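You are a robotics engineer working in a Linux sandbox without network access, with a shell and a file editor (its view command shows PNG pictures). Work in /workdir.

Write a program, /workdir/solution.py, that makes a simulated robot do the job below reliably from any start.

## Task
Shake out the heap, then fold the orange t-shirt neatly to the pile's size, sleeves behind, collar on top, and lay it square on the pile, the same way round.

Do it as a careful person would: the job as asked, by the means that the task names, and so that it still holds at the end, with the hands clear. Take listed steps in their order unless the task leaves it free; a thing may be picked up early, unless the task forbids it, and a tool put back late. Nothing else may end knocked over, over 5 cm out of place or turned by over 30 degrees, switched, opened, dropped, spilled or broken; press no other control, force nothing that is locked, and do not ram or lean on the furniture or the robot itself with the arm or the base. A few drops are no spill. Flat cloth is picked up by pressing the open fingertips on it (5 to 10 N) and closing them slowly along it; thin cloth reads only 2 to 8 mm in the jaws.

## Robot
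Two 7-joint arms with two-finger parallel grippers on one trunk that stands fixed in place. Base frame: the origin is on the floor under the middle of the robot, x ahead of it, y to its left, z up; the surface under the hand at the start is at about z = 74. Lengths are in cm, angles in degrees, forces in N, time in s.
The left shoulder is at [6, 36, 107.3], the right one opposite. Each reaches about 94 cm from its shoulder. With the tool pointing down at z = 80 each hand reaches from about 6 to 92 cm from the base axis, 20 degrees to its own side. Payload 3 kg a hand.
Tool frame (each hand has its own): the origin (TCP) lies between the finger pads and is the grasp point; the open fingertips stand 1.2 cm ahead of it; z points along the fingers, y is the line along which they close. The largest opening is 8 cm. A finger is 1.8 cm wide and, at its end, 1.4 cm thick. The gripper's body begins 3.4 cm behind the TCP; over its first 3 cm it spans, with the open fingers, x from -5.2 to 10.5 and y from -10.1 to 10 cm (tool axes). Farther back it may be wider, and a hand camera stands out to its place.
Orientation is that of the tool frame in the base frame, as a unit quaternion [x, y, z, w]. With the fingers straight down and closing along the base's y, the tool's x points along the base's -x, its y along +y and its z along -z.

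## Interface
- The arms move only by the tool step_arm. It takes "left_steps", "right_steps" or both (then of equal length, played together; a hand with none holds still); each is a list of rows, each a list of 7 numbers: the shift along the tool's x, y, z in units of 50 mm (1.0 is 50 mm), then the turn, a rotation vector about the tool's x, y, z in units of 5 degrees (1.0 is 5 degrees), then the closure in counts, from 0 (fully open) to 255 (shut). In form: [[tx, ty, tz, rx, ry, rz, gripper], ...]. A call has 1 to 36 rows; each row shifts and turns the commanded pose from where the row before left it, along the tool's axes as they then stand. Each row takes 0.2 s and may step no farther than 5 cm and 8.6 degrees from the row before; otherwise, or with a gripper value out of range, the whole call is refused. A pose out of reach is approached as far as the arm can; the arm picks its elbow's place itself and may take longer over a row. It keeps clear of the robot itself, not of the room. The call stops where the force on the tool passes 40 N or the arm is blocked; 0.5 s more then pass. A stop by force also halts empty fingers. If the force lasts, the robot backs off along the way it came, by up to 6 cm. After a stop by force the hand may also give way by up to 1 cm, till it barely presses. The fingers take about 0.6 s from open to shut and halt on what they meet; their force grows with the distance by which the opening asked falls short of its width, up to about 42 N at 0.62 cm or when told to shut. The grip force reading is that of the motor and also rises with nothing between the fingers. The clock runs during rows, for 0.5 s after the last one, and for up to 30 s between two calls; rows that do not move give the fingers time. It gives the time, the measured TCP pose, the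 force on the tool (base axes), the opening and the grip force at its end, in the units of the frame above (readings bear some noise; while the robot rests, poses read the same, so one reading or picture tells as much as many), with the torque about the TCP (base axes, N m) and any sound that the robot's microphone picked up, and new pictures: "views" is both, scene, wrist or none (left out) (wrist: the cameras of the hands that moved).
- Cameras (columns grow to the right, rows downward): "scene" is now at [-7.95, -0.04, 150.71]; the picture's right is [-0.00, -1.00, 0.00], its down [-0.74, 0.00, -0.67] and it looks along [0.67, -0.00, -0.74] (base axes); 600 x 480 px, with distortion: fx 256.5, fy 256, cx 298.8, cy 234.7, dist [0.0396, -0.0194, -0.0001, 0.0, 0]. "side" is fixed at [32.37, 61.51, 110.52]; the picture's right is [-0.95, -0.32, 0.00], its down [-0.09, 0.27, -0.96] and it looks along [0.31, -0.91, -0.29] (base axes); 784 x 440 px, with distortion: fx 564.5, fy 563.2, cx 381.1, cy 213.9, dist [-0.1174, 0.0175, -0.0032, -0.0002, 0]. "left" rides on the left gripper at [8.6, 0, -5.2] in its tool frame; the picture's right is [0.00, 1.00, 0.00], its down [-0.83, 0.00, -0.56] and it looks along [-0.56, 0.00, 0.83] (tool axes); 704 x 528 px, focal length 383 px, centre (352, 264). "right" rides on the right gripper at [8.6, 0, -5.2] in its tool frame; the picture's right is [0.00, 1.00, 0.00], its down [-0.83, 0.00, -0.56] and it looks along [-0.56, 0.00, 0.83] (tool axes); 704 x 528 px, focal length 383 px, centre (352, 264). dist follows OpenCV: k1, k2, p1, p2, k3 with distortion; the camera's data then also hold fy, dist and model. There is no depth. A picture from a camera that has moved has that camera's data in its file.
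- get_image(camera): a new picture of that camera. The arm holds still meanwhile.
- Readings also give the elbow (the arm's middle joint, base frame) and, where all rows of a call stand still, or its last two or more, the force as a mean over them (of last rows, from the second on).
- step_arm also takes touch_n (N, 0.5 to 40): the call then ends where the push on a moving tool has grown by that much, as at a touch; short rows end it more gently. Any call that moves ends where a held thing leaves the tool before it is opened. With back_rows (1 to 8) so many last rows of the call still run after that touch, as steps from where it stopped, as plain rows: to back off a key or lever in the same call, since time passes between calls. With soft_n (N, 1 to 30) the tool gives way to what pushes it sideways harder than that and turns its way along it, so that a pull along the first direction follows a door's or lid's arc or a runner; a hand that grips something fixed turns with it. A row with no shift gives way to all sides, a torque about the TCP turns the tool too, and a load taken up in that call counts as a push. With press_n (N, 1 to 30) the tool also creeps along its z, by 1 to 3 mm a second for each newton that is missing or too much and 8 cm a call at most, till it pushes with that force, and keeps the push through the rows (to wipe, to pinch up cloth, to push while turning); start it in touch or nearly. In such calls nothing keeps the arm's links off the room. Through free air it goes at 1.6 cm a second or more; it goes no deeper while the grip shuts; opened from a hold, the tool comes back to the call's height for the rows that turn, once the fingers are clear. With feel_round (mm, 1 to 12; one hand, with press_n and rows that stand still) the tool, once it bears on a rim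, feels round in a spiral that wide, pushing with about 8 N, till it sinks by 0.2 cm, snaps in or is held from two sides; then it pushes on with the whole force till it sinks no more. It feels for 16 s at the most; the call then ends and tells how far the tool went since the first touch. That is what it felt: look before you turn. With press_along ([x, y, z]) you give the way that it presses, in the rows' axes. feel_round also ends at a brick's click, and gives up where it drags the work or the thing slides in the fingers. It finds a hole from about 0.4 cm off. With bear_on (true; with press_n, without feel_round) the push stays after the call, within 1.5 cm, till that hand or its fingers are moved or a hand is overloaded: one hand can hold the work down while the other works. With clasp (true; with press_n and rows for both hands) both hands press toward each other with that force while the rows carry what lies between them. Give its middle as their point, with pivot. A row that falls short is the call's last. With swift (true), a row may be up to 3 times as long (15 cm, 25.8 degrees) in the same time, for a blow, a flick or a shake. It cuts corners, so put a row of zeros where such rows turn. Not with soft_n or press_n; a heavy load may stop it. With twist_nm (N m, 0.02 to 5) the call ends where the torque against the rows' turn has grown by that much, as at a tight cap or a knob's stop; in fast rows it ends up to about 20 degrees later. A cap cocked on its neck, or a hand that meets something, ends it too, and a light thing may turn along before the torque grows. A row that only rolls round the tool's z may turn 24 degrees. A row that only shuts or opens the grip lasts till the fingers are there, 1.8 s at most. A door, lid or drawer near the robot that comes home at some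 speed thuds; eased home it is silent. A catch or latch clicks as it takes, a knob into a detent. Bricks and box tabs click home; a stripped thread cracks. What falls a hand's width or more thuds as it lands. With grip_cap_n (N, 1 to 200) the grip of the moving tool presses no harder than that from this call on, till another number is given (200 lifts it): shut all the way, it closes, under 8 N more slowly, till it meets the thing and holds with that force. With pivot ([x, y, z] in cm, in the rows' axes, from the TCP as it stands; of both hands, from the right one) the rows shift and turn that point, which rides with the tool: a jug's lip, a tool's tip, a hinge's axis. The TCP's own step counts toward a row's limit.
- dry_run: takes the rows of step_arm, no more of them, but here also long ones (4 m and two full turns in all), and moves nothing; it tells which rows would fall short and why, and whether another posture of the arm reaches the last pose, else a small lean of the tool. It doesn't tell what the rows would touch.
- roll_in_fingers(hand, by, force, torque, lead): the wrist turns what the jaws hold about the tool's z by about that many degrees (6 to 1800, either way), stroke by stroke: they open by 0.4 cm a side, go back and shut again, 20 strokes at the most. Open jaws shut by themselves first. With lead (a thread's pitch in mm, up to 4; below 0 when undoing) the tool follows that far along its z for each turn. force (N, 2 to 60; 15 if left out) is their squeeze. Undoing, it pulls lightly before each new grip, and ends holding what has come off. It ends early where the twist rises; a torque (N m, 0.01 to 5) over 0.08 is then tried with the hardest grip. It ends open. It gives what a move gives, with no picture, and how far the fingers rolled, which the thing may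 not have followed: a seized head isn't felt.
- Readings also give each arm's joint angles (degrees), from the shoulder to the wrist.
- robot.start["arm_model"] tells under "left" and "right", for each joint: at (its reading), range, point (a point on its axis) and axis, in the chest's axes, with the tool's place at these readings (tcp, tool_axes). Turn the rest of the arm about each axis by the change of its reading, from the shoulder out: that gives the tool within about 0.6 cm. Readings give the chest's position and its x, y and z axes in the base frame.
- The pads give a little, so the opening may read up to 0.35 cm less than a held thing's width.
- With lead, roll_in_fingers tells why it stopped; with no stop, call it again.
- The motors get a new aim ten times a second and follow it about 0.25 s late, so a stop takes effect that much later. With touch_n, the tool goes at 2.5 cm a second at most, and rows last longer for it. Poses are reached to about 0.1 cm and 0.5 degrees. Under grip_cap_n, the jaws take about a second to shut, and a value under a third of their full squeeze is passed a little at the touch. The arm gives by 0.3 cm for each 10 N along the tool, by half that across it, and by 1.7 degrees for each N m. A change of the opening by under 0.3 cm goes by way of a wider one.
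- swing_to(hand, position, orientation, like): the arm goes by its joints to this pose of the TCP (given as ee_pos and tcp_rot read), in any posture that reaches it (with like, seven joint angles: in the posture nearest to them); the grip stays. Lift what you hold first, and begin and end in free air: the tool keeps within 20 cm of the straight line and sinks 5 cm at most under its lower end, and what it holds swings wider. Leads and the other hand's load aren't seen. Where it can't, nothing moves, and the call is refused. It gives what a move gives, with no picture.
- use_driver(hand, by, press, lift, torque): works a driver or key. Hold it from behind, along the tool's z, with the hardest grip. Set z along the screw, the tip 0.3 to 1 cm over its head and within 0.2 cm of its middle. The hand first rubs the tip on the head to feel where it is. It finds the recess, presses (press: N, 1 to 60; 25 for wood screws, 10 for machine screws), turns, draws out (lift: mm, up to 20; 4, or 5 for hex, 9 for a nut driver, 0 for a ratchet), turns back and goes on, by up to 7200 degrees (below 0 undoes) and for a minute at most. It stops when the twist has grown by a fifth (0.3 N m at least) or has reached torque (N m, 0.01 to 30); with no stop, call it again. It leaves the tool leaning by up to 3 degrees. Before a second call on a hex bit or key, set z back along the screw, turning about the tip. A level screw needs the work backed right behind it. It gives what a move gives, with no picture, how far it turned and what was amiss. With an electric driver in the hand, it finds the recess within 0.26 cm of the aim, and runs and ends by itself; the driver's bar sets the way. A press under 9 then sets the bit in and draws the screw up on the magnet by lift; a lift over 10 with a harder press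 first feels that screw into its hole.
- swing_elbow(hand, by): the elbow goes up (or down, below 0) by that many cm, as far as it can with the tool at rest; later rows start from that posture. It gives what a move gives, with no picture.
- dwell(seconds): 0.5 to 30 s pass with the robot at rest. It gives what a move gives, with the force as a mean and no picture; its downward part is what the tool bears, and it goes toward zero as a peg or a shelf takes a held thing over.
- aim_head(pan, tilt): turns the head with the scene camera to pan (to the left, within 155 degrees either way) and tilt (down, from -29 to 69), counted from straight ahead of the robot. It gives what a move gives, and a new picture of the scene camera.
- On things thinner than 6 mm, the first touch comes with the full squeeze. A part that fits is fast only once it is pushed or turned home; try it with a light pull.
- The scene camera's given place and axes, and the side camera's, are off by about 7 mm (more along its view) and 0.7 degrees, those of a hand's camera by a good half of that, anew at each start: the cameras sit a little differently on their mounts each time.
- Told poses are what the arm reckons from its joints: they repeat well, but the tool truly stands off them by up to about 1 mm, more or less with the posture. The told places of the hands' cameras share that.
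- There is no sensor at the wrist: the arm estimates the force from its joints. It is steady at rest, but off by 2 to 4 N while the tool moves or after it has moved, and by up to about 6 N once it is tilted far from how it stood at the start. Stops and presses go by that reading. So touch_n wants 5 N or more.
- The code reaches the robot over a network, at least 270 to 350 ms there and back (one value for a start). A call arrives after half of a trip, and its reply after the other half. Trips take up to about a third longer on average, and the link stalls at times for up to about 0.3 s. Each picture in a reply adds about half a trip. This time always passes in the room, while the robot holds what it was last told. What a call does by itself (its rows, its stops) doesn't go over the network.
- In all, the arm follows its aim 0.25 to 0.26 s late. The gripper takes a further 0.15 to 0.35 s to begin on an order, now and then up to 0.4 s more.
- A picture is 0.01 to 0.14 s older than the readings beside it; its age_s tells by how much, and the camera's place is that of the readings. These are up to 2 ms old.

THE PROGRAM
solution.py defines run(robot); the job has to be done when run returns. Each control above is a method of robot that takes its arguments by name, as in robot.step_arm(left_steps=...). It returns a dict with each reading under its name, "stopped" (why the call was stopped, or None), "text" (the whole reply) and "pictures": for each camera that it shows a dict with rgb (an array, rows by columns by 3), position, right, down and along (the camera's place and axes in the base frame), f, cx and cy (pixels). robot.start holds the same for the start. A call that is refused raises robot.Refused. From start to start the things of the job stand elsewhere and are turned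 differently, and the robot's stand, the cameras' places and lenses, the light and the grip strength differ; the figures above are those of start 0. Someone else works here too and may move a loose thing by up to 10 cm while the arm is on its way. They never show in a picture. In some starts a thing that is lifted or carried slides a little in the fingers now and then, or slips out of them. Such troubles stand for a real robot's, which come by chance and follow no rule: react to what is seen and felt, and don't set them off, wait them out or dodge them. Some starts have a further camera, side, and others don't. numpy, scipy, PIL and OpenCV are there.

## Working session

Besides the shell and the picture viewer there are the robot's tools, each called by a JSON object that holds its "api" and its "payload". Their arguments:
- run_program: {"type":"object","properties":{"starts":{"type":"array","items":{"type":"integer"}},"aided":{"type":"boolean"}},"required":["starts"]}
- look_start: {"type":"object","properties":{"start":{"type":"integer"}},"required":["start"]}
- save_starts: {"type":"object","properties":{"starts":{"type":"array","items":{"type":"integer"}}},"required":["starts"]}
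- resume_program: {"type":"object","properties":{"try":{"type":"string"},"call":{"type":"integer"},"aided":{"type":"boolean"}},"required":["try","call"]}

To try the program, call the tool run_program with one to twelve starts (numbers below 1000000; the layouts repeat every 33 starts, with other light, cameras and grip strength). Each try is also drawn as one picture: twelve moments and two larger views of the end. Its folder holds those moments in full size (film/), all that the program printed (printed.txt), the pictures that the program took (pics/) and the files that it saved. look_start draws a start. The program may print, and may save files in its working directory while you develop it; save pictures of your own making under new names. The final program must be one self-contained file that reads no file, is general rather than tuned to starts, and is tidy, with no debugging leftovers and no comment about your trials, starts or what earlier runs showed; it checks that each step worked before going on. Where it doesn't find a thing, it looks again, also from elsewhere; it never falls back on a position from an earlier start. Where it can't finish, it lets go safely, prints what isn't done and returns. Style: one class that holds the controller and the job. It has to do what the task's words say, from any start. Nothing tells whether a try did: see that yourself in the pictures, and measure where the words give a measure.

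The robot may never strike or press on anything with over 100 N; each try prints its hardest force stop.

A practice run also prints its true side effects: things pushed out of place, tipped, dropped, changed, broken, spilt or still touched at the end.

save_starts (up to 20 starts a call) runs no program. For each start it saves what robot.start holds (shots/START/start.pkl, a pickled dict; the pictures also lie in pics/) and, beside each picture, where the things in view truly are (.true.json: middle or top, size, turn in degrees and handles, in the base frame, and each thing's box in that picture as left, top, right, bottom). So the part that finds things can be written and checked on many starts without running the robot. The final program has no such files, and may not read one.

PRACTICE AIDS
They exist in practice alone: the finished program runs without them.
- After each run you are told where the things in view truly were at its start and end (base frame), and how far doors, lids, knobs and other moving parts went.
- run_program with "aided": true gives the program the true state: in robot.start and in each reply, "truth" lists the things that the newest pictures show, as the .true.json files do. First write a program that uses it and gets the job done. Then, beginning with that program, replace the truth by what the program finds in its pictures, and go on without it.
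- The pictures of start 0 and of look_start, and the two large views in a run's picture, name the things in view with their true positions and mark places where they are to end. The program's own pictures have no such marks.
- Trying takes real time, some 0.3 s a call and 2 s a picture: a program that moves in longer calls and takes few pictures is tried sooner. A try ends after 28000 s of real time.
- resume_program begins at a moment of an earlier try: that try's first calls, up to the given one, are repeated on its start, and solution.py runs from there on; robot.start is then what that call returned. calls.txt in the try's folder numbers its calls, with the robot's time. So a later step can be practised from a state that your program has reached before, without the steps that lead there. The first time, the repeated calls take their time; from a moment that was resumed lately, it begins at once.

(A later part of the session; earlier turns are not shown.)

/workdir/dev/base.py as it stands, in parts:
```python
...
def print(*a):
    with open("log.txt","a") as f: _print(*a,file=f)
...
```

```bash
cd /workdir; sed -n 1,520p dev/main.py
```

```text
"""Shake out a heaped t-shirt, fold it to the size of the pile and lay it on the pile.

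Lengths are in cm and angles in degrees, in the robot's base frame.
"""
from contextlib import suppress
from itertools import combinations, permutations
from types import SimpleNamespace

import cv2
import numpy as np
from scipy import ndimage as ndi
from scipy.spatial.transform import Rotation as Rot

HANDS = ("left", "right")
SHOULDER = {"left": np.array([6.0, 36.0, 107.3]), "right": np.array([6.0, -36.0, 107.3])}
VIEW_YAW = {"left": -90.0, "right": 160.0}
FINGERTIP = 1.2        # fingertips ahead of the TCP
TABLE_Z = 74.0
GRIPPER_BODY = [(x, side * y, -3.4) for x, y in ((-2, 10), (2, 10), (10.5, 2)) for side in (-1, 1)]
CAMERA_PITCH = 34.0    # between a hand's camera and its fingers
SCALE = 7              # pixels per cm in a top view
MAP_CORNER = np.array([125.0, 100.0])
MAP_SIZE = (110, 200)
PARTS = {"at": slice(0, 2), "z": 2, "yaw": 3, "lean": slice(4, 6), "opening": 6}
STEP = 0.5             # between the points of an outline


def unit(v):
    return v / np.maximum(np.linalg.norm(v, axis=-1, keepdims=True), 1e-9)


def left_of(v):
    return np.stack([-v[..., 1], v[..., 0]], -1)


def heading(v):
    return float(np.degrees(np.arctan2(v[1], v[0])))


def direction(angle):
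    return np.array([np.cos(np.radians(angle)), np.sin(np.radians(angle))])


def nearest_turn(angle, near, period=180.0):
    """The angle, changed by whole periods, that lies nearest to `near`."""
    return near + (angle - near + period / 2) % period - period / 2


def to_cm(pixels):
    return MAP_CORNER - np.asarray(pixels, float)[..., ::-1] / SCALE


def to_pixels(points):
    return (MAP_CORNER - np.asarray(points, float))[..., ::-1] * SCALE


def sample(image, points):
    """A top view's values at points of the table."""
    pixels = to_pixels(points)
    return ndi.map_coordinates(image, [pixels[..., 1], pixels[..., 0]], order=1)


def colours_at(picture, points):
    """What a picture shows at a grid of points in the base frame; black outside of it."""
    ray = points - np.asarray(picture["position"])
    depth = np.maximum(ray @ np.asarray(picture["along"]), 1e-3)
    x, y = ray @ np.asarray(picture["right"]) / depth, ray @ np.asarray(picture["down"]) / depth
    if picture.get("dist") is not None:
        k1, k2, p1, p2, k3 = picture["dist"]
        r = np.minimum(x * x + y * y, 3.0)
        gain = 1 + k1 * r + k2 * r ** 2 + k3 * r ** 3
        x, y = (x * gain + 2 * p1 * x * y + p2 * (r + 2 * x * x),
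                y * gain + 2 * p2 * x * y + p1 * (r + 2 * y * y))
    column = np.clip(picture["f"] * x + picture["cx"], -9, 9999)
    row = np.clip((picture.get("fy") or picture["f"]) * y + picture["cy"], -9, 9999)
    return cv2.remap(np.asarray(picture["rgb"], np.uint8), column.astype(np.float32),
                     row.astype(np.float32), cv2.INTER_LINEAR)


def top_view(picture, z):
    """A picture as a map of the level plane at height z."""
    rows, columns = np.indices((MAP_SIZE[0] * SCALE, MAP_SIZE[1] * SCALE))
    plane = to_cm(np.stack([columns, rows], -1))
    return colours_at(picture, np.dstack([plane, np.full(rows.shape, z)]))


def disc(radius):
    size = 2 * round(radius * SCALE) + 1
    return cv2.getStructuringElement(cv2.MORPH_ELLIPSE, (size, size))


def cloth_masks(image):
    """Where a top view shows orange cloth, print included, and where its pale print."""
    red, green, blue = cv2.split(cv2.GaussianBlur(image.astype(np.float32), (0, 0), 0.8) + 3)
    orange = ((red > 0.98 * green) & (red > 1.65 * blue) & (red > 35)).astype(np.uint8)
    orange = cv2.morphologyEx(orange, cv2.MORPH_OPEN, disc(0.45))
    if not orange.any():
        return orange, orange
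    near = cv2.dilate(orange, disc(2.5))
    table_tint = np.median((red / green)[near > orange])
    pale = near & (red > 0.8 * np.median(red[orange > 0])) & (red > 1.13 * table_tint * green)
    pale = cv2.morphologyEx(pale & (blue > 0.55 * red), cv2.MORPH_OPEN, disc(0.3))
    return cv2.morphologyEx(orange | pale, cv2.MORPH_CLOSE, disc(0.6)), pale


def patches(mask, least_area):
    """The separate patches of a top view's mask, with their holes filled, largest first."""
    found = []
    for contour in cv2.findContours(mask, cv2.RETR_EXTERNAL, cv2.CHAIN_APPROX_NONE)[0]:
        area = cv2.contourArea(contour) / SCALE ** 2
        if area < least_area:
            continue
        filled = cv2.drawContours(np.zeros_like(mask), [contour], 0, 1, -1)
        line = ndi.gaussian_filter1d(to_cm(contour[:, 0]), 1.5, axis=0, mode="wrap")
        if cv2.contourArea(line.astype(np.float32), True) < 0:
            line = line[::-1]
        line = np.vstack([line, line[:1]])
        run = np.r_[0, np.cumsum(np.linalg.norm(np.diff(line, axis=0), axis=1))]
        even = np.arange(0, run[-1], STEP)
        outline = np.stack([np.interp(even, run, line[:, k]) for k in (0, 1)], 1)
        centre = to_cm(np.argwhere(filled).mean(0)[::-1])
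        found.append(SimpleNamespace(mask=filled, outline=outline, area=area, centre=centre))
    return sorted(found, key=lambda patch: -patch.area)


def table_bounds(image):
    """The lowest and the highest x and y of the green table top in the middle of a top view."""
    tint = np.log(cv2.GaussianBlur(image.astype(np.float32), (0, 0), 4) + 3)
    tint = tint[..., 1] - tint[..., 0]
    rows, columns = np.array(tint.shape) // 3
    green = tint > np.median(tint[rows:-rows // 2, columns:-columns]) - 0.11
    top = patches(cv2.morphologyEx(green.astype(np.uint8), cv2.MORPH_OPEN, disc(2.0)), 0)[0]
    return np.percentile(top.outline, [3, 97], axis=0)


def corners(patch, radius=3.0):
    """The tips of an outline, with their way inward and the share of cloth around them."""
    span = np.arange(-radius, radius + 0.01, 0.25)
    around = np.stack(np.meshgrid(span, span), -1).reshape(-1, 2)
    around = around[np.linalg.norm(around, axis=1) <= radius]
    inside = sample(patch.mask.astype(np.float32), patch.outline[:, None] + around)
    share = ndi.gaussian_filter1d(inside.mean(1), 1.0, mode="wrap")
    tips = np.flatnonzero((share == ndi.minimum_filter1d(share, 11, mode="wrap")) & (share < 0.44))
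    return [SimpleNamespace(index=i, at=patch.outline[i], inward=unit(inside[i] @ around),
                            share=share[i]) for i in tips]


def stitching(patch, image):
    """How clearly a dark line of stitches runs inside each point of an outline."""
    shade = ndi.gaussian_filter(np.log(image[..., :2].sum(-1, dtype=np.float32) + 10), 0.6)
    line = ndi.gaussian_filter1d(patch.outline, 1.0, axis=0, mode="wrap")
    inward = left_of(unit(np.roll(line, -3, 0) - np.roll(line, 3, 0)))
    depths = np.arange(0.5, 2.95, 0.1)
    band = sample(shade, line[:, None] + depths[:, None] * inward[:, None])
    band = ndi.uniform_filter1d(band, 7, axis=0, mode="wrap")
    dip = np.minimum(band[:, :-10], band[:, 10:]) - band[:, 5:-5]
    return np.clip(dip.max(1) / 0.05, 0, 1)


def stitched_edges(patch, shortest, longest):
    """The straight pieces of an outline from corner to corner, the most like a hem first."""
    stitched, edges = stitching(patch, patch.image), []
    for first, last in permutations(corners(patch), 2):
        piece = np.arange(first.index, first.index + (last.index - first.index) % len(stitched))
        chord = np.linalg.norm(last.at - first.at)
        if max(shortest, 0.9 * len(piece) * STEP) < chord < longest:
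            score = stitched.take(piece, mode="wrap").mean() - 8 * max(first.share + last.share - 0.73, 0)
            edges.append(SimpleNamespace(ends=(first, last), score=score))
    return sorted(edges, key=lambda edge: -edge.score)


def frame_of(patch, near):
    """The rectangle around a patch; its axis is the side's direction nearest to `near`."""
    axis = direction(nearest_turn(cv2.minAreaRect(patch.outline.astype(np.float32))[2], near, 90))
    axes = np.array([axis, left_of(axis)])
    low, high = np.percentile(patch.outline @ axes.T, [1, 99], axis=0)
    length, width = high - low
    return SimpleNamespace(centre=(low + high) / 2 @ axes, axis=axis, length=length, width=width,
                           fill=patch.area / length / width)


def line_through(points, near):
    """A point and the direction, on the side of `near`, of the line that most points lie on."""
    fit = cv2.fitLine(points.astype(np.float32), cv2.DIST_L1, 0, 0.01, 0.01).ravel().astype(float)
    return fit[2:], fit[:2] * np.sign(fit[:2] @ near)


def orientation(yaw, lean):
    """The fingers point down, are turned by yaw and then swing out along the vector `lean`."""
    return (Rot.from_rotvec([lean[1], -lean[0], 0], degrees=True)
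            * Rot.from_euler("yz", [180, yaw], degrees=True))


def lowest_height(yaw, lean):
    """How low the TCP may go before the gripper's body meets the table."""
    return TABLE_Z + 0.5 - orientation(yaw, lean).apply(GRIPPER_BODY)[:, 2].min()


def easy_yaw(hand, at):
    """The yaw in the middle of a wrist's range."""
    return heading(at - SHOULDER[hand][:2]) + (-45 if hand == "left" else 45)


def in_reach(hand, at, z, lean):
    fingers = orientation(0, lean).apply([0, 0, 1])
    flange = np.r_[at, z] - 20.7 * fingers - SHOULDER[hand]
    return 25 < np.hypot(flange @ fingers, np.linalg.norm(np.cross(flange, fingers)) - 8.8) < 68


def spot(hand, at, z, lean=(0, 0), **more):
    """A waypoint, with as much further lean from or to the shoulder as the arm needs."""
    outward = unit(at - SHOULDER[hand][:2])
    leans = [lean + outward * angle for angle in sorted(range(-40, 56, 2), key=abs)]
    lean = next((each for each in leans if in_reach(hand, at, z, each)), leans[-1])
    return dict(at=at, z=z, lean=lean, **more)


def grip_at(hand, at, yaw, slack=0):
    """A waypoint that sets both fingertips on a point of the table, or None if out of reach."""
    for turn in sorted(range(-slack, slack + 1, 15), key=abs):
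        for angle in (8, 0, 16, -8, 24, -16, 32, -21):
            lean = angle * direction(yaw + turn + 180)
            if abs(yaw + turn - easy_yaw(hand, at)) < 150 and in_reach(hand, at, TABLE_Z + 1, lean):
                return dict(at=at, yaw=yaw + turn, lean=lean)
    return None


def grips_at(points, closing=None, slack=0):
    """Shares two points out between the hands so that the arms keep apart, or gives None.

    The fingers close across the line between the points, or along the `closing` directions.
    """
    best, best_room = None, 8.0
    for order in permutations((0, 1)):
        line = nearest_turn(heading(points[order[0]] - points[order[1]]), 90, 360)
        grips, arms = {}, []
        for hand, k, yaw in zip(HANDS, order, (line - 180, line)):
            if closing is not None:
                yaw = nearest_turn(heading(closing[k]) + 90, yaw - 5 * np.sign(SHOULDER[hand][1]))
            grips[hand] = grip_at(hand, points[k], yaw, slack)
            arms.append(np.linspace(SHOULDER[hand][:2], points[k]))
        room = np.linalg.norm(arms[0][:, None] - arms[1], axis=2).min()
        if all(grips.values()) and room > best_room:
            best, best_room = grips, room
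    return best


def row_between(start, end):
    before, after = orientation(start[3], start[4:6]), orientation(end[3], end[4:6])
    shift = before.inv().apply(end[:3] - start[:3]) / 5
    turn = (before.inv() * after).as_rotvec(degrees=True) / 5
    return [*np.round(np.r_[shift, turn], 6).tolist(), round(255 * (1 - float(end[6]) / 8))]


class ShirtFolder:
    """Drives both arms through the job. A step that fails raises RuntimeError."""

    def __init__(self, robot):
        self.robot = robot
        self.readings = robot.start
        self.opening = dict.fromkeys(HANDS, 8.0)
        self.camera_error = dict.fromkeys(HANDS, np.zeros(2))
        self.table = self.pile = self.pile_z = self.near_x = self.work_y = None

    # Moving

    def pose(self, hand):
        """x, y, z, yaw, the lean's x and y, and the opening."""
        tool = Rot.from_quat(self.readings[hand + "_tcp_rot"])
        fingers = tool.apply([0, 0, 1])
        lean = unit(fingers[:2]) * np.degrees(np.arctan2(np.hypot(*fingers[:2]), -fingers[2]))
        yaw = -(orientation(0, lean).inv() * tool).as_rotvec(degrees=True)[2]
        place = np.array(self.readings[hand + "_ee_pos"])
        return np.r_[place, nearest_turn(yaw, easy_yaw(hand, place[:2]), 360), lean, self.opening[hand]]

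    def move(self, *legs, pace=4.5, **options):
        """Goes through legs {hand: waypoint}. What a waypoint doesn't name stays as it is."""
        tracks = {hand: [self.pose(hand)] for leg in legs for hand in leg}
        for leg in legs:
            goals, count = {hand: track[-1].copy() for hand, track in tracks.items()}, 1
            for hand, waypoint in leg.items():
                for name in PARTS.keys() & waypoint.keys():
                    goals[hand][PARTS[name]] = waypoint[name]
                goals[hand][:3] += waypoint.get("by", 0)
                goals[hand][2] = max(goals[hand][2], lowest_height(goals[hand][3], goals[hand][4:6]))
                change = goals[hand] - tracks[hand][-1]
                needed = max(np.linalg.norm(change[:3]) / pace, np.linalg.norm(change[3:6]) / 7.4)
                count = max(count, waypoint.get("rows", 1), int(np.ceil(needed)))
            for hand, track in tracks.items():
                steps = np.linspace(track[-1], goals[hand], count + 1)[1:]
                if "rows" not in leg.get(hand, {}):
                    steps[:, 6] = goals[hand][6]
                track.extend(steps)
        rows = {hand: list(map(row_between, track, track[1:])) for hand, track in tracks.items()}
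        for first in range(0, max(map(len, rows.values())), 36):
            self.readings = self.robot.step_arm(
                **{hand + "_steps": rows[hand][first:first + 36] for hand in rows}, **options)
            aims = {hand: track[:first + 37][-1] for hand, track in tracks.items()}
            self.opening.update({hand: aim[6] for hand, aim in aims.items()})
            stopped = self.readings["stopped"]
            if stopped and "touch_n" in options and "left the tool" not in stopped:
                return
            if stopped:
                raise RuntimeError(stopped)
            miss = max(np.linalg.norm(self.pose(hand)[:3] - aim[:3]) for hand, aim in aims.items())
            if miss > 3 and "press_n" not in options:
                raise RuntimeError("a hand did not get to its place")

    def swing(self, hand, at, z, yaw, lean):
        """Goes through free air into the posture that keeps the elbow upright."""
        if np.abs(self.pose(hand)[:6] - np.r_[at, z, yaw, lean]).max() < 1:
            return
        mirror, bearing = -np.sign(SHOULDER[hand][1]), heading(at - SHOULDER[hand][:2])
        upright = np.array([mirror * bearing, 10, 0, 120, 0, 55, mirror * (bearing - yaw)])
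        try:
            self.readings = self.robot.swing_to(
                hand=hand, position=np.r_[at, z].tolist(), like=upright.tolist(),
                orientation=orientation(yaw, lean).as_quat().tolist())
        except self.robot.Refused:
            self.move({hand: dict(at=at, z=z, yaw=yaw, lean=lean)})
        if self.readings["stopped"]:
            raise RuntimeError(self.readings["stopped"])

    def park(self, hand):
        y = self.work_y + 42 if hand == "left" else max(self.pile.centre[1] - 5, self.table[0, 1] + 24)
        self.swing(hand, (50, y), TABLE_Z + 28, easy_yaw(hand, (50, y)), (0, 0))

    def pinch(self, grips, width=4.0, clear=4.5):
        """Pinches the cloth at {hand: waypoint}, feeling down from `clear` over the table."""
        if not grips or not all(grips.values()):
            raise RuntimeError("the cloth lies out of reach")
        for hand in set(HANDS) - set(grips):
            self.park(hand)
        self.move({hand: dict(grip, z=TABLE_Z + clear + 7, opening=width) for hand, grip in grips.items()},
                  {hand: dict(z=TABLE_Z + clear) for hand in grips})
        self.move({hand: dict(z=TABLE_Z + 0.6) for hand in grips}, pace=1, touch_n=6)
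        self.close(grips)

    def close(self, hands):
        """Presses the fingertips on the cloth and closes them along it, till they squeeze."""
        for _ in range(3):
            with suppress(RuntimeError):
                self.move({hand: dict(by=(0, 0, -0.02), rows=3) for hand in hands},
                          {hand: dict(by=(0, 0, -0.06), opening=0, rows=2) for hand in hands}, press_n=7)
                break
        self.move({hand: dict(by=(0, 0, 0.2), rows=2) for hand in hands},
                  {hand: dict(rows=2) for hand in hands})
        stalled = [hand for hand in hands if self.readings[hand + "_gripper_force"] < 17]
        if stalled:
            self.move({hand: dict(opening=self.readings[hand + "_finger_gap"] + 0.1) for hand in stalled},
                      {hand: dict(opening=0) for hand in stalled}, {hand: dict(rows=2) for hand in stalled})
        self.check_hold(hands)

    def holds(self, hand):
        return 0.08 < self.readings[hand + "_finger_gap"] and self.readings[hand + "_gripper_force"] > 5

    def check_hold(self, hands):
        if not all(map(self.holds, hands)):
            raise RuntimeError("the cloth is not in the fingers")

    def let_go(self, hands, away=(0, 0)):
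        """Opens the fingers, strokes the pinched edge flat along `away` and rises."""
        poses = {hand: self.pose(hand) for hand in hands}
        self.move({hand: dict(opening=2.0) for hand in hands},
                  {hand: dict(rows=2) for hand in hands},
                  *[{hand: spot(hand, pose[:2] + np.multiply(away, 4.5), pose[2] + rise, pose[4:6], rows=4)
                     for hand, pose in poses.items()} for rise in (0.3, 7)],
                  {hand: spot(hand, np.array([np.clip(pose[0], 46, 66), pose[1] + 10 * np.sign(SHOULDER[hand][1]) * (len(poses) - 1)]), max(pose[2], TABLE_Z + 24))
                   for hand, pose in poses.items()})

    def shake(self, hands):
        stroke = np.array([-7, 0, -7])
        strokes = [{hand: dict(by=way * stroke) for hand in hands} for way in (1, 0, -1, 0)]
        self.move(*strokes * 2, pace=12, swift=True)
        self.check_hold(hands)

    def span(self):
        return float(np.linalg.norm(self.pose("left")[:2] - self.pose("right")[:2]))

    def abreast(self, middle, z, span, lean=(0, 0), share=1.0):
        """A leg that carries the hands, `span` apart, that share of the way to side by side."""
        poses = [self.pose(hand) for hand in HANDS]
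        line = nearest_turn(heading(poses[0] - poses[1]), 90, 360)
        turn = share * (90 - line)
        middle = np.multiply(share, middle) + (1 - share) * (poses[0] + poses[1])[:2] / 2
        return {hand: spot(hand, middle + side * span * direction(line + turn), z, lean, yaw=pose[3] + turn)
                for hand, pose, side in zip(HANDS, poses, (0.5, -0.5))}

    def lift(self, drop):
        """Raises what both hands hold till it hangs free, `drop` long, before the robot."""
        self.move({hand: dict(by=(0, 0, 6)) for hand in HANDS},
                  *[self.abreast((58, self.work_y), TABLE_Z + (drop + 9) * share ** 0.5, self.span(), share=share)
                    for share in (0.25, 0.5, 0.75, 1)])
        self.check_hold(HANDS)

    def lay_down(self, drop, span, forward=False):
        """Draws what hangs from both hands out on the table. Gives the places where they let go."""
        sideways = abs(self.work_y) + SHOULDER["left"][1] - span / 2
        far = min(self.near_x + 44, SHOULDER["left"][0] + np.sqrt(88 ** 2 - sideways ** 2))
        start, end, way = (self.near_x, far - 5, 1) if forward else (far, self.near_x, -1)
        self.move(self.abreast((start, self.work_y), TABLE_Z + drop + 2, span),
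                  self.abreast((start + 9 * way, self.work_y), TABLE_Z + drop - 4, span),
                  self.abreast((end, self.work_y), TABLE_Z + 2.6, span, (0 if forward else 16, 0)))
        self.check_hold(HANDS)
        places = {hand: self.pose(hand)[:2] for hand in HANDS}
        self.let_go(HANDS, (way, 0))
        return places

    # Looking

    def picture_from(self, hand, at, turn=0):
        """A picture from a hand's camera, looking straight down on a point."""
        yaw = VIEW_YAW[hand] + turn
        side = direction(yaw + 180)
        self.park("right" if hand == "left" else "left")
        if self.opening[hand] < 8:
            self.move({hand: dict(opening=8.0)})
        self.swing(hand, at - 4.2 * side, TABLE_Z + 44, yaw, CAMERA_PITCH * side)
        picture = self.robot.get_image(camera=hand)["pictures"][hand]
        return {**picture, "position": picture["position"] - np.r_[self.camera_error[hand], 0]}

    def cloth_in(self, picture, z, without_pile=False):
        """The patches of cloth that a picture shows on the table."""
        image = top_view(picture, z)
        cloth, pale = cloth_masks(image)
        allowed = cv2.rectangle(np.zeros_like(cloth), *to_pixels(self.table).astype(int).tolist(), 1, -1)
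        if without_pile:
            box = cv2.boxPoints((self.pile.centre, (self.pile.length + 5, self.pile.width + 5),
                                 heading(self.pile.axis)))
            eye = picture["position"]
            top = eye[:2] + (box - eye[:2]) * (eye[2] - z) / (eye[2] - self.pile_z)
            cv2.fillConvexPoly(allowed, cv2.convexHull(to_pixels([*box, *top]).astype(np.int32)), 0)
        found = patches(cloth & allowed, 60)
        for patch in found:
            patch.image = image
            patch.print_area = np.count_nonzero(pale & patch.mask) / SCALE ** 2
        return found

    def patch_at(self, picture, at, z):
        found = self.cloth_in(picture, z)
        if not found:
            raise RuntimeError("no cloth is in view")
        return min(found, key=lambda patch: np.linalg.norm(patch.centre - at))

    def calibrate(self, hand, over, cloth, turn):
        """Finds a camera's mounting error: it turns with the camera, while the cloth stays."""
        turned, plain = (self.patch_at(self.picture_from(hand, over, angle), cloth,
                                       TABLE_Z).centre for angle in (turn, 0))
        rotation = np.array([direction(turn), direction(turn + 90)]).T
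        error = np.linalg.solve(np.eye(2) - rotation, plain - turned)
        if np.linalg.norm(error) < 2:
            self.camera_error[hand] = self.camera_error[hand] + error

    def survey(self):
        picture = self.robot.get_image(camera="scene")["pictures"]["scene"]
        self.table = table_bounds(top_view(picture, TABLE_Z))
        found = self.cloth_in(picture, TABLE_Z + 3)[:2]
        heap, pile = sorted((frame_of(patch, 0) for patch in found), key=lambda frame: frame.fill)
        self.pile = pile
        self.near_x = max(self.table[0, 0] + 7, 40)
        self.work_y = min(max(pile.centre[1] + 45, 6), self.table[1, 1] - 29)
        self.calibrate("right", pile.centre, pile.centre, -60)
        self.move({"right": dict(at=pile.centre, z=TABLE_Z + 10, lean=(0, 0), opening=3.0)})
        self.move({"right": dict(z=TABLE_Z + 2)}, pace=0.4, touch_n=6)
        self.pile_z = self.pose("right")[2] - FINGERTIP
        self.move({"right": dict(by=(0, 0, 4))})
        self.find_pile()
        self.calibrate("left", np.array([56, max(heap.centre[1], 5)]), heap.centre, -90)

    def find_pile(self):
        patch = self.patch_at(self.picture_from("right", self.pile.centre), self.pile.centre,
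                              self.pile_z)
        pile = frame_of(patch, heading(self.pile.axis))
        self.pile = pile
        return patch

    def look(self):
        picture = self.picture_from("left", np.array([57, max(self.work_y - 5, 5)]))
        found = self.cloth_in(picture, TABLE_Z + 0.5, without_pile=True)
        if not found:
            raise RuntimeError("the shirt is not in view")
        return found[0]

    def find_hem(self, shirt):
        """The hem's two corners, and the shirt's measures if it lies open; None for what is missing."""
        edges = stitched_edges(shirt, 1.58 * self.pile.width, 2.1 * self.pile.width)
        for edge in edges:
            flat = self.measure_flat(shirt, edge.ends)
            if flat and flat.skew < 6:
                return edge.ends, flat
        return (edges[0].ends if edges and edges[0].score > 0.62 else None), None

    def rated_corners(self, shirt, let_go_at):
        """The corners, rated by how like a cuff they look, or looked before they were moved."""
        tips, cuffs = corners(shirt), stitched_edges(shirt, 0.3 * self.pile.width, 0.6 * self.pile.width)
        for tip in tips:
            earlier = [cuff for at, cuff in let_go_at if np.linalg.norm(tip.at - at) < 7]
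            tip.cuff = max([0, *earlier, *(edge.score for edge in cuffs for end in edge.ends if end.index == tip.index)])
            tip.rating, tip.was_held = tip.cuff - 2 * tip.share, bool(earlier)
        return tips

    def measure_flat(self, shirt, hem):
        """The middle line and the sizes of a shirt that lies open, or None."""
        base = (hem[0].at + hem[1].at) / 2
        width = np.linalg.norm(hem[1].at - hem[0].at)
        along = (shirt.outline - base) @ left_of(unit(hem[1].at - hem[0].at))
        if along.max() < 1.18 * width:
            return None
        top = shirt.outline[along > along.max() - 2.5]
        order = top @ (hem[1].at - hem[0].at)
        axis = unit((top[order.argmin()] + top[order.argmax()]) / 2 - base)
        along, across = ((shirt.outline - base) @ np.array([axis, left_of(axis)]).T).T
        body = (np.abs(across) < 0.36 * width) | (along < 0.45 * along.max())
        mirrored = (shirt.outline - 2 * across[:, None] * left_of(axis))[body]
        skew = np.linalg.norm(mirrored[:, None] - shirt.outline, axis=2).min(1).max()
        sleeve = min(across.max(), -across.min()) - width / 2
        return SimpleNamespace(base=base, axis=axis, width=width, length=along.max(), along=along,
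                               across=across, skew=skew, sleeve=sleeve,
                               even=skew < 2.2 and shirt.area > 0.88 * width * along.max(), face_up=shirt.print_area > 6)
```

```bash
cd /workdir; sed -n 520,700p dev/main.py; echo ------; cat dev/dbg.py; echo ------; cat dev/x3.py; echo -----; cat dev/x4.py
```

```text
    # Shaking out

    def lift_by_corner(self, tip):
        """Shakes the shirt out from one corner and draws it out on the table."""
        at = tip.at + 2.4 * tip.inward
        hand = "left"
        self.pinch({hand: grip_at(hand, at, nearest_turn(heading(tip.inward) + 90, -100), 90)}, width=5, clear=7)
        start = np.array([55, self.work_y - 22])
        self.move({hand: spot(hand, at, TABLE_Z + 26)}, {hand: spot(hand, start + (0, 12), TABLE_Z + 56)})
        self.shake([hand])
        self.move({hand: spot(hand, start, TABLE_Z + 42, yaw=-25)},
                  {hand: spot(hand, start + (4, 46), TABLE_Z + 4)})
        self.let_go([hand])

    def shake_out(self, grips, drop, forward=False):
        """Stretches and shakes the shirt between two corners, and draws it out on the table."""
        self.pinch(grips)
        self.lift(drop)
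        middle, z = (58, self.work_y), TABLE_Z + drop + 9
        self.move(self.abreast(middle, z, 56), pace=1, touch_n=5)
        span = self.span() - 1.5
        self.move(self.abreast(middle, z, span))
        self.shake(HANDS)
        return self.lay_down(drop, span, forward)

    def hem_grips(self, hem):
        edge = unit(hem[1].at - hem[0].at)
        inward = [unit(left_of(edge) + way * edge) for way in (1, -1)]
        return grips_at([end.at + 2.2 * way for end, way in zip(hem, inward)], inward, 90)

    def best_pair(self, tips):
        """The two corners to hold next, and the grips for them."""
        pairs = [(one.rating + other.rating + 0.015 * gap, (one, other)) for one, other in combinations(tips, 2)
                 if (gap := np.linalg.norm(one.at - other.at)) > 25 and not (one.was_held and other.was_held)]
        for _, pair in sorted(pairs, key=lambda rated: -rated[0]):
            grips = grips_at([tip.at + 2.2 * tip.inward for tip in pair], slack=90)
            if grips:
                return pair, grips
        return None, None

    def spread(self):
        """Shakes the shirt out till it lies flat and face up."""
        let_go_at = []
        for _ in range(self.ROUNDS):
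            shirt = self.look()
            hem, flat = self.find_hem(shirt)
            if flat and flat.even and flat.face_up and abs(flat.axis[0]) > 0.95:
                return flat
            tips, let_go_at = self.rated_corners(shirt, let_go_at), []
            pair, grips = self.best_pair(tips)
            try:
                if hem and self.hem_grips(hem):
                    grips = self.hem_grips(hem)
                    top_faces_robot = (hem[1].at - hem[0].at) @ (grips["left"]["at"] - grips["right"]["at"]) > 0
                    self.shake_out(grips, 41, forward=bool(flat) and flat.face_up == top_faces_robot)
                elif pair:
                    for hand, at in self.shake_out(grips, 35).items():
                        held = min(pair, key=lambda tip: np.linalg.norm(tip.at - grips[hand]["at"]))
                        let_go_at.append((at, held.cuff))
                else:
                    self.lift_by_corner(max(tips, key=lambda tip: tip.rating - 0.2 * tip.inward[1]))
            except RuntimeError as setback:
                self.recover(setback)
        raise RuntimeError("the shirt would not come flat")

    def recover(self, setback):
        """Puts down whatever is still held."""
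        holding = [hand for hand in HANDS if self.opening[hand] == 0 and self.readings[hand + "_finger_gap"] > 0.08]
        if holding:
            self.move({hand: spot(hand, np.array([self.near_x + 6, self.pose(hand)[1]]), TABLE_Z + 8) for hand in holding})
        self.let_go(HANDS)

    # Folding

    def fold_first_side(self, flat):
        """Lifts the shirt by one fold line and lays it face down, so that this side falls on top."""
        side = -np.sign(flat.axis[0]) * (self.pile.width / 2 + 0.4)
        shoulder = flat.along[np.abs(flat.across - side) < 0.6].max()
        origin = flat.base + side * left_of(flat.axis)
        near, far = sorted((origin + 1.8 * flat.axis, origin + (shoulder - 2.4) * flat.axis), key=tuple)
        line = heading(far - near)
        self.pinch({"left": grip_at("left", far, line - 180, 15), "right": grip_at("right", near, line, 15)})
        drop = 0.78 * flat.width + abs(side)
        self.lift(drop - 4)
        self.lay_down(drop, self.span() + 0.5)
        return np.array([0, np.sign(flat.axis[0])])

    def measure_strip(self, to_collar):
        """The shirt's outline along and across its folded near edge, counted from the hem."""
        shirt = self.look()
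        normal = left_of(unit(np.roll(shirt.outline, -3, 0) - np.roll(shirt.outline, 3, 0)))
        origin, axis = line_through(shirt.outline[(normal[:, 0] > 0.9) & (shirt.outline[:, 0] < shirt.centre[0])], to_collar)
        axes = np.array([axis, left_of(axis) * np.sign(left_of(axis)[0])])
        local = (shirt.outline - origin) @ axes.T
        hem = np.percentile(local[:, 0], 6)
        along, across = local[:, 0] - hem, local[:, 1]
        top = across[along > along.max() - 1.5]
        return SimpleNamespace(shirt=shirt, origin=origin + hem * axis, axes=axes, along=along, across=across,
                               length=along.max(), collar=(top.min() + top.max()) / 2)

    def turn_over(self, ends, way, height):
        """Takes what the hands hold over to {hand: point} in a flat arch, and lets go."""
        starts = {hand: self.pose(hand) for hand in ends}
        legs = []
        for angle in np.linspace(0, np.pi, 9)[1:]:
            share = (1 - np.cos(angle)) / 2
            legs.append({hand: spot(hand, start[:2] + share * (ends[hand] - start[:2]),
                                    start[2] + share * (height - start[2])
                                    + np.sin(angle) * min(0.36 * np.linalg.norm(ends[hand] - start[:2]), 8),
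                                    start[4:6] - way * 24 * angle / np.pi)
                         for hand, start in starts.items()})
        self.move(*legs, pace=2.5)
        self.check_hold(ends)
        self.let_go(ends, way)

    def fold_second_side(self, strip):
        width = np.clip(2 * strip.collar, self.pile.width, self.pile.width + 1.5)
        cuff = strip.across.argmax()
        hem = np.array([1.7, strip.across[np.abs(strip.along - 2) < 1].max() - 1.3])
        grips = np.array([hem, (strip.along[cuff], strip.across[cuff] - 2)])
        ends = grips * (1, -1) + (0, 2 * width + 2.7)
        hands = HANDS if strip.axes[0, 1] < 0 else HANDS[::-1]
        self.pinch(grips_at(strip.origin + grips @ strip.axes, [strip.axes[1]] * 2, 45))
        self.turn_over(dict(zip(hands, strip.origin + ends @ strip.axes)), -strip.axes[1], TABLE_Z + 3.4)

    def fold_in_half(self, strip):
        """Lays the hem on the shoulders; the wrists lean apart, as the hands are close together."""
        way, away = strip.axes
        width = strip.across[np.abs(strip.along - 3) < 1].max()
        grips = {"left": dict(at=strip.origin + (1.4, width - 2.5) @ strip.axes, yaw=heading(away) - 180),
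                 "right": dict(at=strip.origin + (1.4, 2.5) @ strip.axes, yaw=heading(away))}
        apart = {"left": -7 * away, "right": 15 * away}
        self.pinch({hand: dict(grips[hand], lean=apart[hand] - 6 * way) for hand in HANDS})
        pull = np.clip(grips["right"]["at"][1] + strip.length - 38, 0, 15)
        end = strip.length - 9.5 - pull
        self.move(*[{hand: spot(hand, grips[hand]["at"] + along * way, TABLE_Z + z, apart[hand] - trail * way)
                     for hand in HANDS}
                    for along, z, trail in ((0, 8, 6), (-pull, 14, 0), (end - 18, 16, 0), (end - 5, 10, 6), (end, 4, 10))],
                  pace=2.5)
        self.check_hold(HANDS)
        self.let_go(HANDS, way)

    def carry(self, to_collar):
        packet = frame_of(self.look(), heading(to_collar))
        self.find_pile()
        pile = self.pile
        grip = packet.centre - (packet.length / 2 - 2) * packet.axis
        self.pinch({"right": grip_at("right", grip, nearest_turn(heading(packet.axis) + 90, 90, 360))}, width=6, clear=6)
        yaw = heading(pile.axis) + 90
        end = pile.centre - (packet.length / 2 - 1.5) * pile.axis
        high = self.pile_z + packet.length
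        self.move({"right": spot("right", grip + 5 * packet.axis, TABLE_Z + 12)},
                  {"right": spot("right", grip + 16 * packet.axis, high + 4)}, pace=2.5, views="scene")
        self.check_hold(["right"])
        self.move({"right": spot("right", end + (pile.length + 2) * pile.axis, high + 4, yaw=yaw)},
                  {"right": dict(z=high - 2)}, pace=3, views="scene")
        self.move({"right": spot("right", end + (pile.length - 8) * pile.axis, high - 5, 15 * pile.axis)},
                  {"right": spot("right", end + 3 * pile.axis, self.pile_z + 7, 22 * pile.axis)},
                  {"right": spot("right", end, self.pile_z + 2.6, 25 * pile.axis)}, pace=2)
        self.check_hold(["right"])
        self.let_go(["right"], -pile.axis)

    ROUNDS = 6

    def run(self):
        self.survey()
        to_collar = self.fold_first_side(self.spread())
        self.fold_second_side(self.measure_strip(to_collar))
        self.carry(self.fold_in_half(self.measure_strip(to_collar)))
        self.find_pile()


def run(robot):
    ShirtFolder(robot).run()
------


# ---------------------------------------------------------------- development wrapper
import time, traceback, inspect, pickle
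T0 = time.time()
def log(*a):
    with open("log.txt", "a") as f: print(*a, file=f)
def brief(v):
    if isinstance(v, SimpleNamespace): return {k: brief(x) for k, x in vars(v).items() if np.size(x) < 5 and not isinstance(x, SimpleNamespace)}
    if isinstance(v, (tuple, list)): return [brief(x) for x in v]
    if isinstance(v, dict): return {k: brief(x) for k, x in v.items()}
    try: return np.round(np.asarray(v, float), 2).tolist() if v is not None else None
    except Exception: return str(v)
class Spy:
    def __init__(s, robot): s.r = robot; s.start = robot.start; s.Refused = robot.Refused; s.n = 0
    def __getattr__(s, name):
        def call(**kw):
            try: r = getattr(s.r, name)(**kw)
            except s.Refused as e: log("REFUSED", name, e); raise
            s.n += 1
            who = [f.function for f in inspect.stack(0)[1:7] if f.function not in ("move", "wrapped", "<genexpr>")][0]
            if "time" in r:
                log(f"#{s.n} [{time.time()-T0:.0f}s t={r['time']}] {who}", *[f"| {h[0]} {np.round(r[h+'_ee_pos'],1).tolist()} F{np.round(r[h+'_force']).astype(int).tolist()} g{r[h+'_finger_gap']}/{r[h+'_gripper_force']:.0f} e{np.round(r[h+'_elbow']).astype(int).tolist()}" for h in HANDS if h + "_steps" in kw or kw.get("hand") == h], "STOP " + str(r["stopped"])[11:80] if r["stopped"] else "")
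                s.text = r["text"]
            else: log(f"#{s.n} {name} {kw}")
            t = r.get("truth") if r.get("pictures") else None
            for x in (t.get("things") if isinstance(t, dict) else t) or []:
                if "own_corners" in x: log("      truth", {k: v for k, v in x.items() if k in ("own_corners", "lies_open", "neck", "top_z")})
            return r
        return call
def traced(name):
    f = getattr(ShirtFolder, name)
    def wrapped(self, *a, **k):
        if name in ("pinch", "recover"): log("  >", name, brief(a), k)
        if name == "recover": log(self.robot.text[-300:])
        r = f(self, *a, **k)
        if r is not None: log("  <", name, brief(r))
        if name in ("survey", "find_pile"): log("  state", brief({k: v for k, v in vars(self).items() if k in ("pile", "pile_z", "camera_error", "table", "near_x", "work_y")}))
        if name in ("look", "find_pile") and r is not None:
            c = (self.near_x + 20, self.work_y) if name == "look" else self.pile.centre
            im = r.image.copy(); cv2.polylines(im, [to_pixels(r.outline).round().astype(np.int32)], True, (0, 0, 255), 1)
            self._v = (f"v{self.robot.n:03d}{name[0]}.jpg", im, to_pixels(c).astype(int)); draw(self, [])
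        return r
    def pre(self, *a, **k):
        if name == "pinch" and hasattr(self, "_v") and a[0]: draw(self, [(g["at"], g["yaw"]) for g in a[0].values() if g])
        return wrapped(self, *a, **k)
    setattr(ShirtFolder, name, pre)
def draw(self, grips):
    f, im, c = self._v
    for at, yaw in grips:
        cv2.line(im, *[tuple(to_pixels(at + s * direction(yaw + 90)).round().astype(int).tolist()) for s in (-2, 2)], (255, 0, 255), 2)
    cv2.imwrite(f, cv2.getRectSubPix(im, (460, 420), (float(c[0]), float(c[1])))[..., ::-1], [1, 92])
for n in ("survey", "find_pile", "look", "measure_flat", "measure_strip", "pinch", "recover"): traced(n)
def start_no(robot):
    return KEYS.get(str(np.round(robot.start["left_ee_pos"], 1).tolist()), -1)
def run(robot):
    try:
        log("start", start_no(robot)); experiment(Spy(robot), start_no(robot))
    except Exception as e:
        log(traceback.format_exc()); print("EXC", repr(e)[:150])
def experiment(robot, no): ShirtFolder(robot).run()
------
def snap(self, name, cams=("scene", "side")):
    for c in cams:
        try: cv2.imwrite(f"s{self.robot.n:03d}{name}_{c}.jpg", np.asarray(self.robot.get_image(camera=c)["pictures"][c]["rgb"], np.uint8)[..., ::-1])
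        except Exception as e: log("nosnap", e)
def setup(s):
    s.camera_error = {'left': np.array([-0.64, 0.08]), 'right': np.array([0.38, 0.19])}; s.table = np.array([[25.43, -62.49], [105.24, 64.14]])
    s.pile = SimpleNamespace(centre=np.array([59.72, -27.38]), axis=direction(20), length=21.8, width=18.16); s.pile_z = 79.14; s.near_x = 40; s.work_y = 18.4
    s.opening = {h: round(s.readings[h + "_finger_gap"] - .2) for h in HANDS}
    return s
R = lambda *a, **k: {"right": spot("right", *a, **k)}
def side_drag(self, packet, lift=10, inset=1.3, width=5, shift=-0.8):
    pile = self.pile; way = -left_of(pile.axis)
    off = np.array([shift, -(packet.width / 2 - inset)])
    grip = packet.centre + off @ np.array([packet.axis, left_of(packet.axis)])
    end = pile.centre + off @ np.array([pile.axis, left_of(pile.axis)]) - 1.0 * way
    self.pinch({"right": grip_at("right", grip, heading(packet.axis))}, width=width, clear=6)
    snap(self, "a", ["right"])
    self.move(R(grip + 2 * way, TABLE_Z + lift, yaw=heading(pile.axis)), R(end - 17 * way, TABLE_Z + lift, -15 * way), pace=2); snap(self, "c")
    self.move(R(end - 9 * way, TABLE_Z + lift - 1, -25 * way), pace=2); snap(self, "d")
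    self.move(R(end, self.pile_z + 2.2, -30 * way), pace=2); snap(self, "e")
    self.check_hold(["right"])
    self.let_go(["right"], way); snap(self, "f")
    self.find_pile()
def stroke(self, at, yaw, start=2.5, press=3):
    self.move({"right": dict(at=at, z=self.pile_z + 7, yaw=yaw, lean=(0, 0), opening=start)})
    self.move({"right": dict(z=self.pile_z + 1)}, pace=0.5, touch_n=5)
    self.move({"right": dict(opening=8, rows=6, by=(0, 0, -0.01))}, {"right": dict(rows=2)}, press_n=press)
    self.move({"right": dict(z=self.pile_z + 8)})
def view(self):
    pile = self.pile
    self.find_pile(); self.pile = pile; snap(self, "f", ["side"])
    self.swing("right", pile.centre, self.pile_z + 15, heading(pile.axis), (0, 0))
-----
def experiment(robot, no):
    self = s = setup(ShirtFolder(robot)); s.opening["left"] = 8
    packet = frame_of(self.look(), 90); log(brief(packet))
    pile = self.pile; way = pile.axis
    grip = packet.centre - (packet.length / 2 - 4.4) * packet.axis
    self.pinch({"right": dict(at=grip, yaw=heading(packet.axis) - 90, lean=(0, 0))}, width=8, clear=6)
    yaw = heading(way) + 90; L = packet.length - 4.5
    end = pile.centre - (packet.length / 2 - 5.5) * way
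    self.move(R(grip, TABLE_Z + 12), R(grip, self.pile_z + L + 3), pace=2.5); snap(self, "b")
    self.check_hold(["right"])
    self.move(R(end + (L + 5) * way, self.pile_z + L + 3, yaw=yaw), R(end + (L + 7) * way, self.pile_z + L - 3.5), pace=3); snap(self, "c")
    self.move(R(end + (L - 5) * way, self.pile_z + L - 6), pace=2); snap(self, "d", ["side"])
    self.move(R(end + 5 * way, self.pile_z + 6, 12 * way), R(end, self.pile_z + 4.2, 18 * way), pace=2); snap(self, "e", ["side"])
    self.check_hold(["right"])
    self.move({"right": dict(opening=8)}, {"right": dict(rows=2)}); snap(self, "e", ["side"])
    self.move(R(end - 12 * way, self.pile_z + 3.6, 0 * way), {"right": dict(by=(0, 0, 12))}, pace=2)
    view(self)
    stroke(self, pile.centre + 5.5 * way, heading(way))
    stroke(self, pile.centre + 4 * way, heading(way), 4)
    stroke(self, pile.centre - 9 * way, heading(way), 5, 8); view(self)
```

```bash
cd /workdir; cat tmp/ed.py tmp/g.py tmp/m.py tmp/show.sh; echo ----; cat tmp/mock.py; ls runs | head -100
```

```text
import re
F='/workdir/dev/main.py'
class Ed:
    def __enter__(s): s.t=open(F).read(); return s
    def __exit__(s,e,*a):
        if not e: open(F,'w').write(s.t)
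    def rep(s,a,b):
        assert s.t.count(a)==1,(s.t.count(a),a); s.t=s.t.replace(a,b)
    def fn(s,name,new):
        m=re.search(r'^( *)def %s\('%name,s.t,re.M); ind=m.group(1)
        e=re.compile(r'\n\n+(?= {0,%d}\S)'%len(ind)).search(s.t,m.end()); e=e.start() if e else len(s.t)
        s.t=s.t[:m.start()]+new.strip('\n')+s.t[e:] if new.strip() else s.t[:m.start()]+s.t[e:].lstrip('\n')
import sys,cv2,numpy as np,glob,re
# g.py run [width] [pattern] [first:last] [starts]: one row of look pictures for each start
run=sys.argv[1]; W=int(sys.argv[2]) if sys.argv[2:] else 230; pat=sys.argv[3] if sys.argv[3:] else 'v*l.jpg'; sl=eval('np.s_[%s]'%(sys.argv[4] if sys.argv[4:] else ':'))
rows=[]
for d in sorted(glob.glob(f'/workdir/runs/{run}_start*'),key=lambda d:int(d.split('start')[1])):
    no=d.split('start')[1]
    if sys.argv[5:] and no not in sys.argv[5].split(','): continue
    r=[]
    for f in sorted(glob.glob(d+'/'+pat))[sl]:
        im=cv2.resize(cv2.imread(f),(W,W*42//46),interpolation=cv2.INTER_AREA); cv2.putText(im,no+':'+f.split('/')[-1][1:-4],(2,12),0,.45,(255,255,255),1); r.append(im)
    if r: rows.append(r)
n=max(map(len,rows)); rows=[np.hstack(r+[r[0]*0]*(n-len(r))) for r in rows]
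k=max(1,1900//rows[0].shape[1])
while len(rows)%k and len(rows)>k: rows.append(rows[0]*0)
cv2.imwrite('/workdir/tmp/m.png',np.vstack([np.hstack(rows[i:i+k]) for i in range(0,len(rows),k)]))
import sys,cv2,numpy as np,glob,os
# montage: m.py cols width files...
cols=int(sys.argv[1]); W=int(sys.argv[2]); fs=sys.argv[3:]
ims=[]
H=int(W*.78)
for f in fs:
    im=cv2.imread(f); s=min(W/im.shape[1],H/im.shape[0]); im=cv2.resize(im,None,fx=s,fy=s,interpolation=cv2.INTER_AREA if s<1 else cv2.INTER_CUBIC)
    c=np.zeros((H,W,3),np.uint8); c[:im.shape[0],:im.shape[1]]=im[:H,:W]
    cv2.putText(c,f.replace('runs/','').replace('pics/','').replace('.png','')[-36:],(3,14),0,.45,(255,0,255),1); ims.append(c)
while len(ims)%cols: ims.append(ims[0]*0)
cv2.imwrite(os.environ.get('O','/workdir/tmp/m.png'),np.vstack([np.hstack(ims[i:i+cols]) for i in range(0,len(ims),cols)]))
#!/bin/bash
cd /workdir; d=$(ls -d runs/0*_start* | tail -1); date; echo $d; grep -E "STOP|Error|close|^\{" $d/log.txt | cut -c1-170; grep truth $d/log.txt | tail -1
python3 - $d <<'Q'
import sys,cv2,glob,numpy as np
d=sys.argv[1]; ims=[]
for f in sorted(glob.glob(d+'/[sv]0*.jpg'),key=lambda f:f.split('/')[-1][1:]):
    im=cv2.imread(f); n=f.split('/')[-1]
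    if 'side' in n and 'b_' not in n: im=im[150:380,280:570]
    elif 'scene' in n and 'b_' not in n: im=im[130:310,270:480]
    elif n.endswith('f.jpg'): im=im[90:330,90:370]
    elif n.endswith('l.jpg'): im=im[140:420,100:440]
    im=cv2.resize(im,(385,330),interpolation=2); cv2.putText(im,n,(2,12),0,.45,(255,0,255),1); ims.append(im)
while len(ims)%5: ims.append(ims[0]*0)
cv2.imwrite('tmp/m.png',np.vstack([np.hstack(ims[i:i+5]) for i in range(0,len(ims),5)]))
Q
----
import sys,pickle,json,runpy,numpy as np,os,cv2
sys.path.insert(0,'/workdir/dev')
from geo import load
import main as M, kin
from scipy.spatial.transform import Rotation as Rot
def patch(pic,z,near):
    im=M.top_view(pic,z); p=min(M.patches(M.cloth_masks(im)[0],100),key=lambda p:np.linalg.norm(p.centre-near)); return im,cv2.dilate(p.mask,M.disc(.5))
def poly(P):
    im=np.zeros((770,1400,3),np.uint8); im[:]=(230,150,50); return im,cv2.fillPoly(im[...,0]*0,[M.to_pixels(P).astype(np.int32)],1)
class Mock:
    class Refused(Exception): pass
    def __init__(s,no):
        s.start=pickle.load(open(f'/workdir/shots/{no}/start.pkl','rb')); s.r=dict(s.start); sc=s.start['pictures']['scene']
        s.pc=np.array(json.load(open('/workdir/tmp/tab.json'))[str(no)][1]); s.pile=patch(sc,79.2,s.pc); s.pile=(s.pile[0],cv2.erode(s.pile[1],M.disc(1.2))); s.dy=max(s.pc[1]+45,6)-13
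        import glob; L=sorted(glob.glob('/workdir/runs/008_start13/pics/*left.png'))
        s.states=[patch(sc,77,s.pc+[0,35])]+[patch(load(f),74.3,[60,13]) for f in L[1:]+['/workdir/runs/009_start13/pics/042_left.png']]
        s.states+=[poly([(38,-8),(64,-8),(64,15),(69,15),(72,22),(58,32),(52,35),(43,35),(38,32)]),poly([(38,-8),(57,-8),(57,32),(52,35),(43,35),(38,32)]),poly([(38,-9),(57,-9),(57,13),(38,13)]),poly([(0,0),(1,1),(0,1)])]
        s.k=0; s.q={h:np.array(kin.M[h]['at'],float) for h in M.HANDS}; s.shut=False
    def step_arm(s,views=None,swift=False,**kw):
        r=s.r=dict(s.r); r['stopped']=None
        for h in M.HANDS:
            rows=kw.get(h+'_steps')
            if rows is None: continue
            assert 1<=len(rows)<=36; json.dumps(rows)
            p=np.array(r[h+'_ee_pos']); R=Rot.from_quat(r[h+'_tcp_rot']); worst=0
            for w in rows:
                k=3 if swift else 1
                assert np.linalg.norm(w[:3])<=k and np.linalg.norm(w[3:6])*5<=8.6*k and 0<=w[6]<=255,w
                p=p+R.apply(w[:3])*5; R=R*Rot.from_rotvec(np.radians(w[3:6])*5)
                s.q[h],e,_=kin.ik(h,p,R,s.q[h]*.9+.1*np.array(kin.M[h]['at']))
                if e>.02: s.q[h],e,_=kin.ik(h,p,R,np.r_[kin.M[h]['at'][:6],-45])
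                if e>.02 and e>worst: worst=e; wp=p
                if 'touch_n' in kw and (p[2]>100 or p[2]<80.5 and np.linalg.norm(p[:2]-s.pc)<8): r['stopped']='force changed by as much as was asked'; break
            if worst: print('IK',h,wp.round(),round(worst,2),s.q[h].round())
            if p[2]<75.4: p[2]=75.4
            r[h+'_ee_pos']=p.round(2).tolist(); r[h+'_tcp_rot']=R.as_quat().tolist(); r[h+'_finger_gap']=max(.3,round(8*(1-w[6]/255),2)); n=len(rows)
        shut=min(r[h+'_finger_gap'] for h in M.HANDS)<.5
        if s.shut and not shut: s.k=min(s.k+1,len(s.states)-1)
        s.shut=shut
        r['time']=round(r['time']+n*.2+.9,1); r['pictures']={}
        return r
    def get_image(s,camera):
        p=dict(s.start['pictures'][camera])
        if camera in M.HANDS:
            R=Rot.from_quat(s.r[camera+'_tcp_rot']); p.update(position=(s.r[camera+'_ee_pos']+R.apply([8.6,0,-5.2])).tolist(),right=R.apply([0,1,0]).tolist(),down=R.apply([-.829,0,-.559]).tolist(),along=R.apply([-.559,0,.829]).tolist())
            v,u=np.indices((528,704)); ray=(u-349)[...,None]/383*p['right']+(v-262)[...,None]/383*p['down']+p['along']; p.update(f=383,cx=352,cy=264)
            out=np.zeros((528,704,3),np.uint8); out[:]=(100,140,115)
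            for (im,m),z,dy in((s.states[s.k],74.4,s.dy*(s.k>0)),(s.pile,79.2,0)):
                q=M.to_pixels((p['position']+ray*(z-p['position'][2])/ray[...,2:])[...,:2]-[0,dy]).astype(np.float32)
                k=cv2.remap(m,q[...,0],q[...,1],0)>0; out[k]=cv2.remap(im,q[...,0],q[...,1],cv2.INTER_CUBIC)[k]
            p['rgb']=out
        return {'pictures':{camera:p},'stopped':None,'text':''}
    def swing_to(s,hand,position,orientation,like):
        json.dumps([position,orientation,like]); s.r={**s.r,hand+'_ee_pos':position,hand+'_tcp_rot':orientation,'stopped':None,'pictures':{}}; return s.r
    def aim_head(s,**k): return {**s.r,'pictures':s.start['pictures']}
    def dwell(s,**k): return s.r
if __name__=='__main__':
    os.makedirs('/workdir/tmp/mock',exist_ok=True); os.chdir('/workdir/tmp/mock'); os.system('rm -f *')
    runpy.run_path('/workdir/solution.py')['run'](Mock(int(sys.argv[1]) if sys.argv[1:] else 13))
003_start0
004_start0
005_start0
006_start0
007_start0
007_start1
007_start13
007_start18
007_start29
007_start5
008_start0
008_start13
008_start16
008_start18
008_start2
008_start29
008_start5
008_start8
009_start13
010_start0
010_start11
010_start15
010_start19
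010_start21
010_start24
010_start3
010_start6
010_start7
011_start19
012_start0
012_start11
012_start15
012_start19
012_start21
012_start24
012_start3
012_start6
012_start7
013_start0
013_start11
013_start15
013_start17
013_start19
013_start21
013_start24
013_start29
013_start3
013_start4
013_start6
013_start7
014_start3
015_start3
016_start3
017_start3
018_start3
019_start3
020_start3
021_start3
022_start3
023_start3
024_start3
```

```bash
cd /workdir; python3 tmp/g.py 013 200; cp tmp/m.png tmp/m13.png; python3 tmp/g.py 012 200; cp tmp/m.png tmp/m12.png; python3 -c "
import cv2
for f in ('m13','m12'): print(cv2.imread('tmp/%s.png'%f).shape)"
```

```text
(1456, 2200, 3)
(1638, 1800, 3)
```

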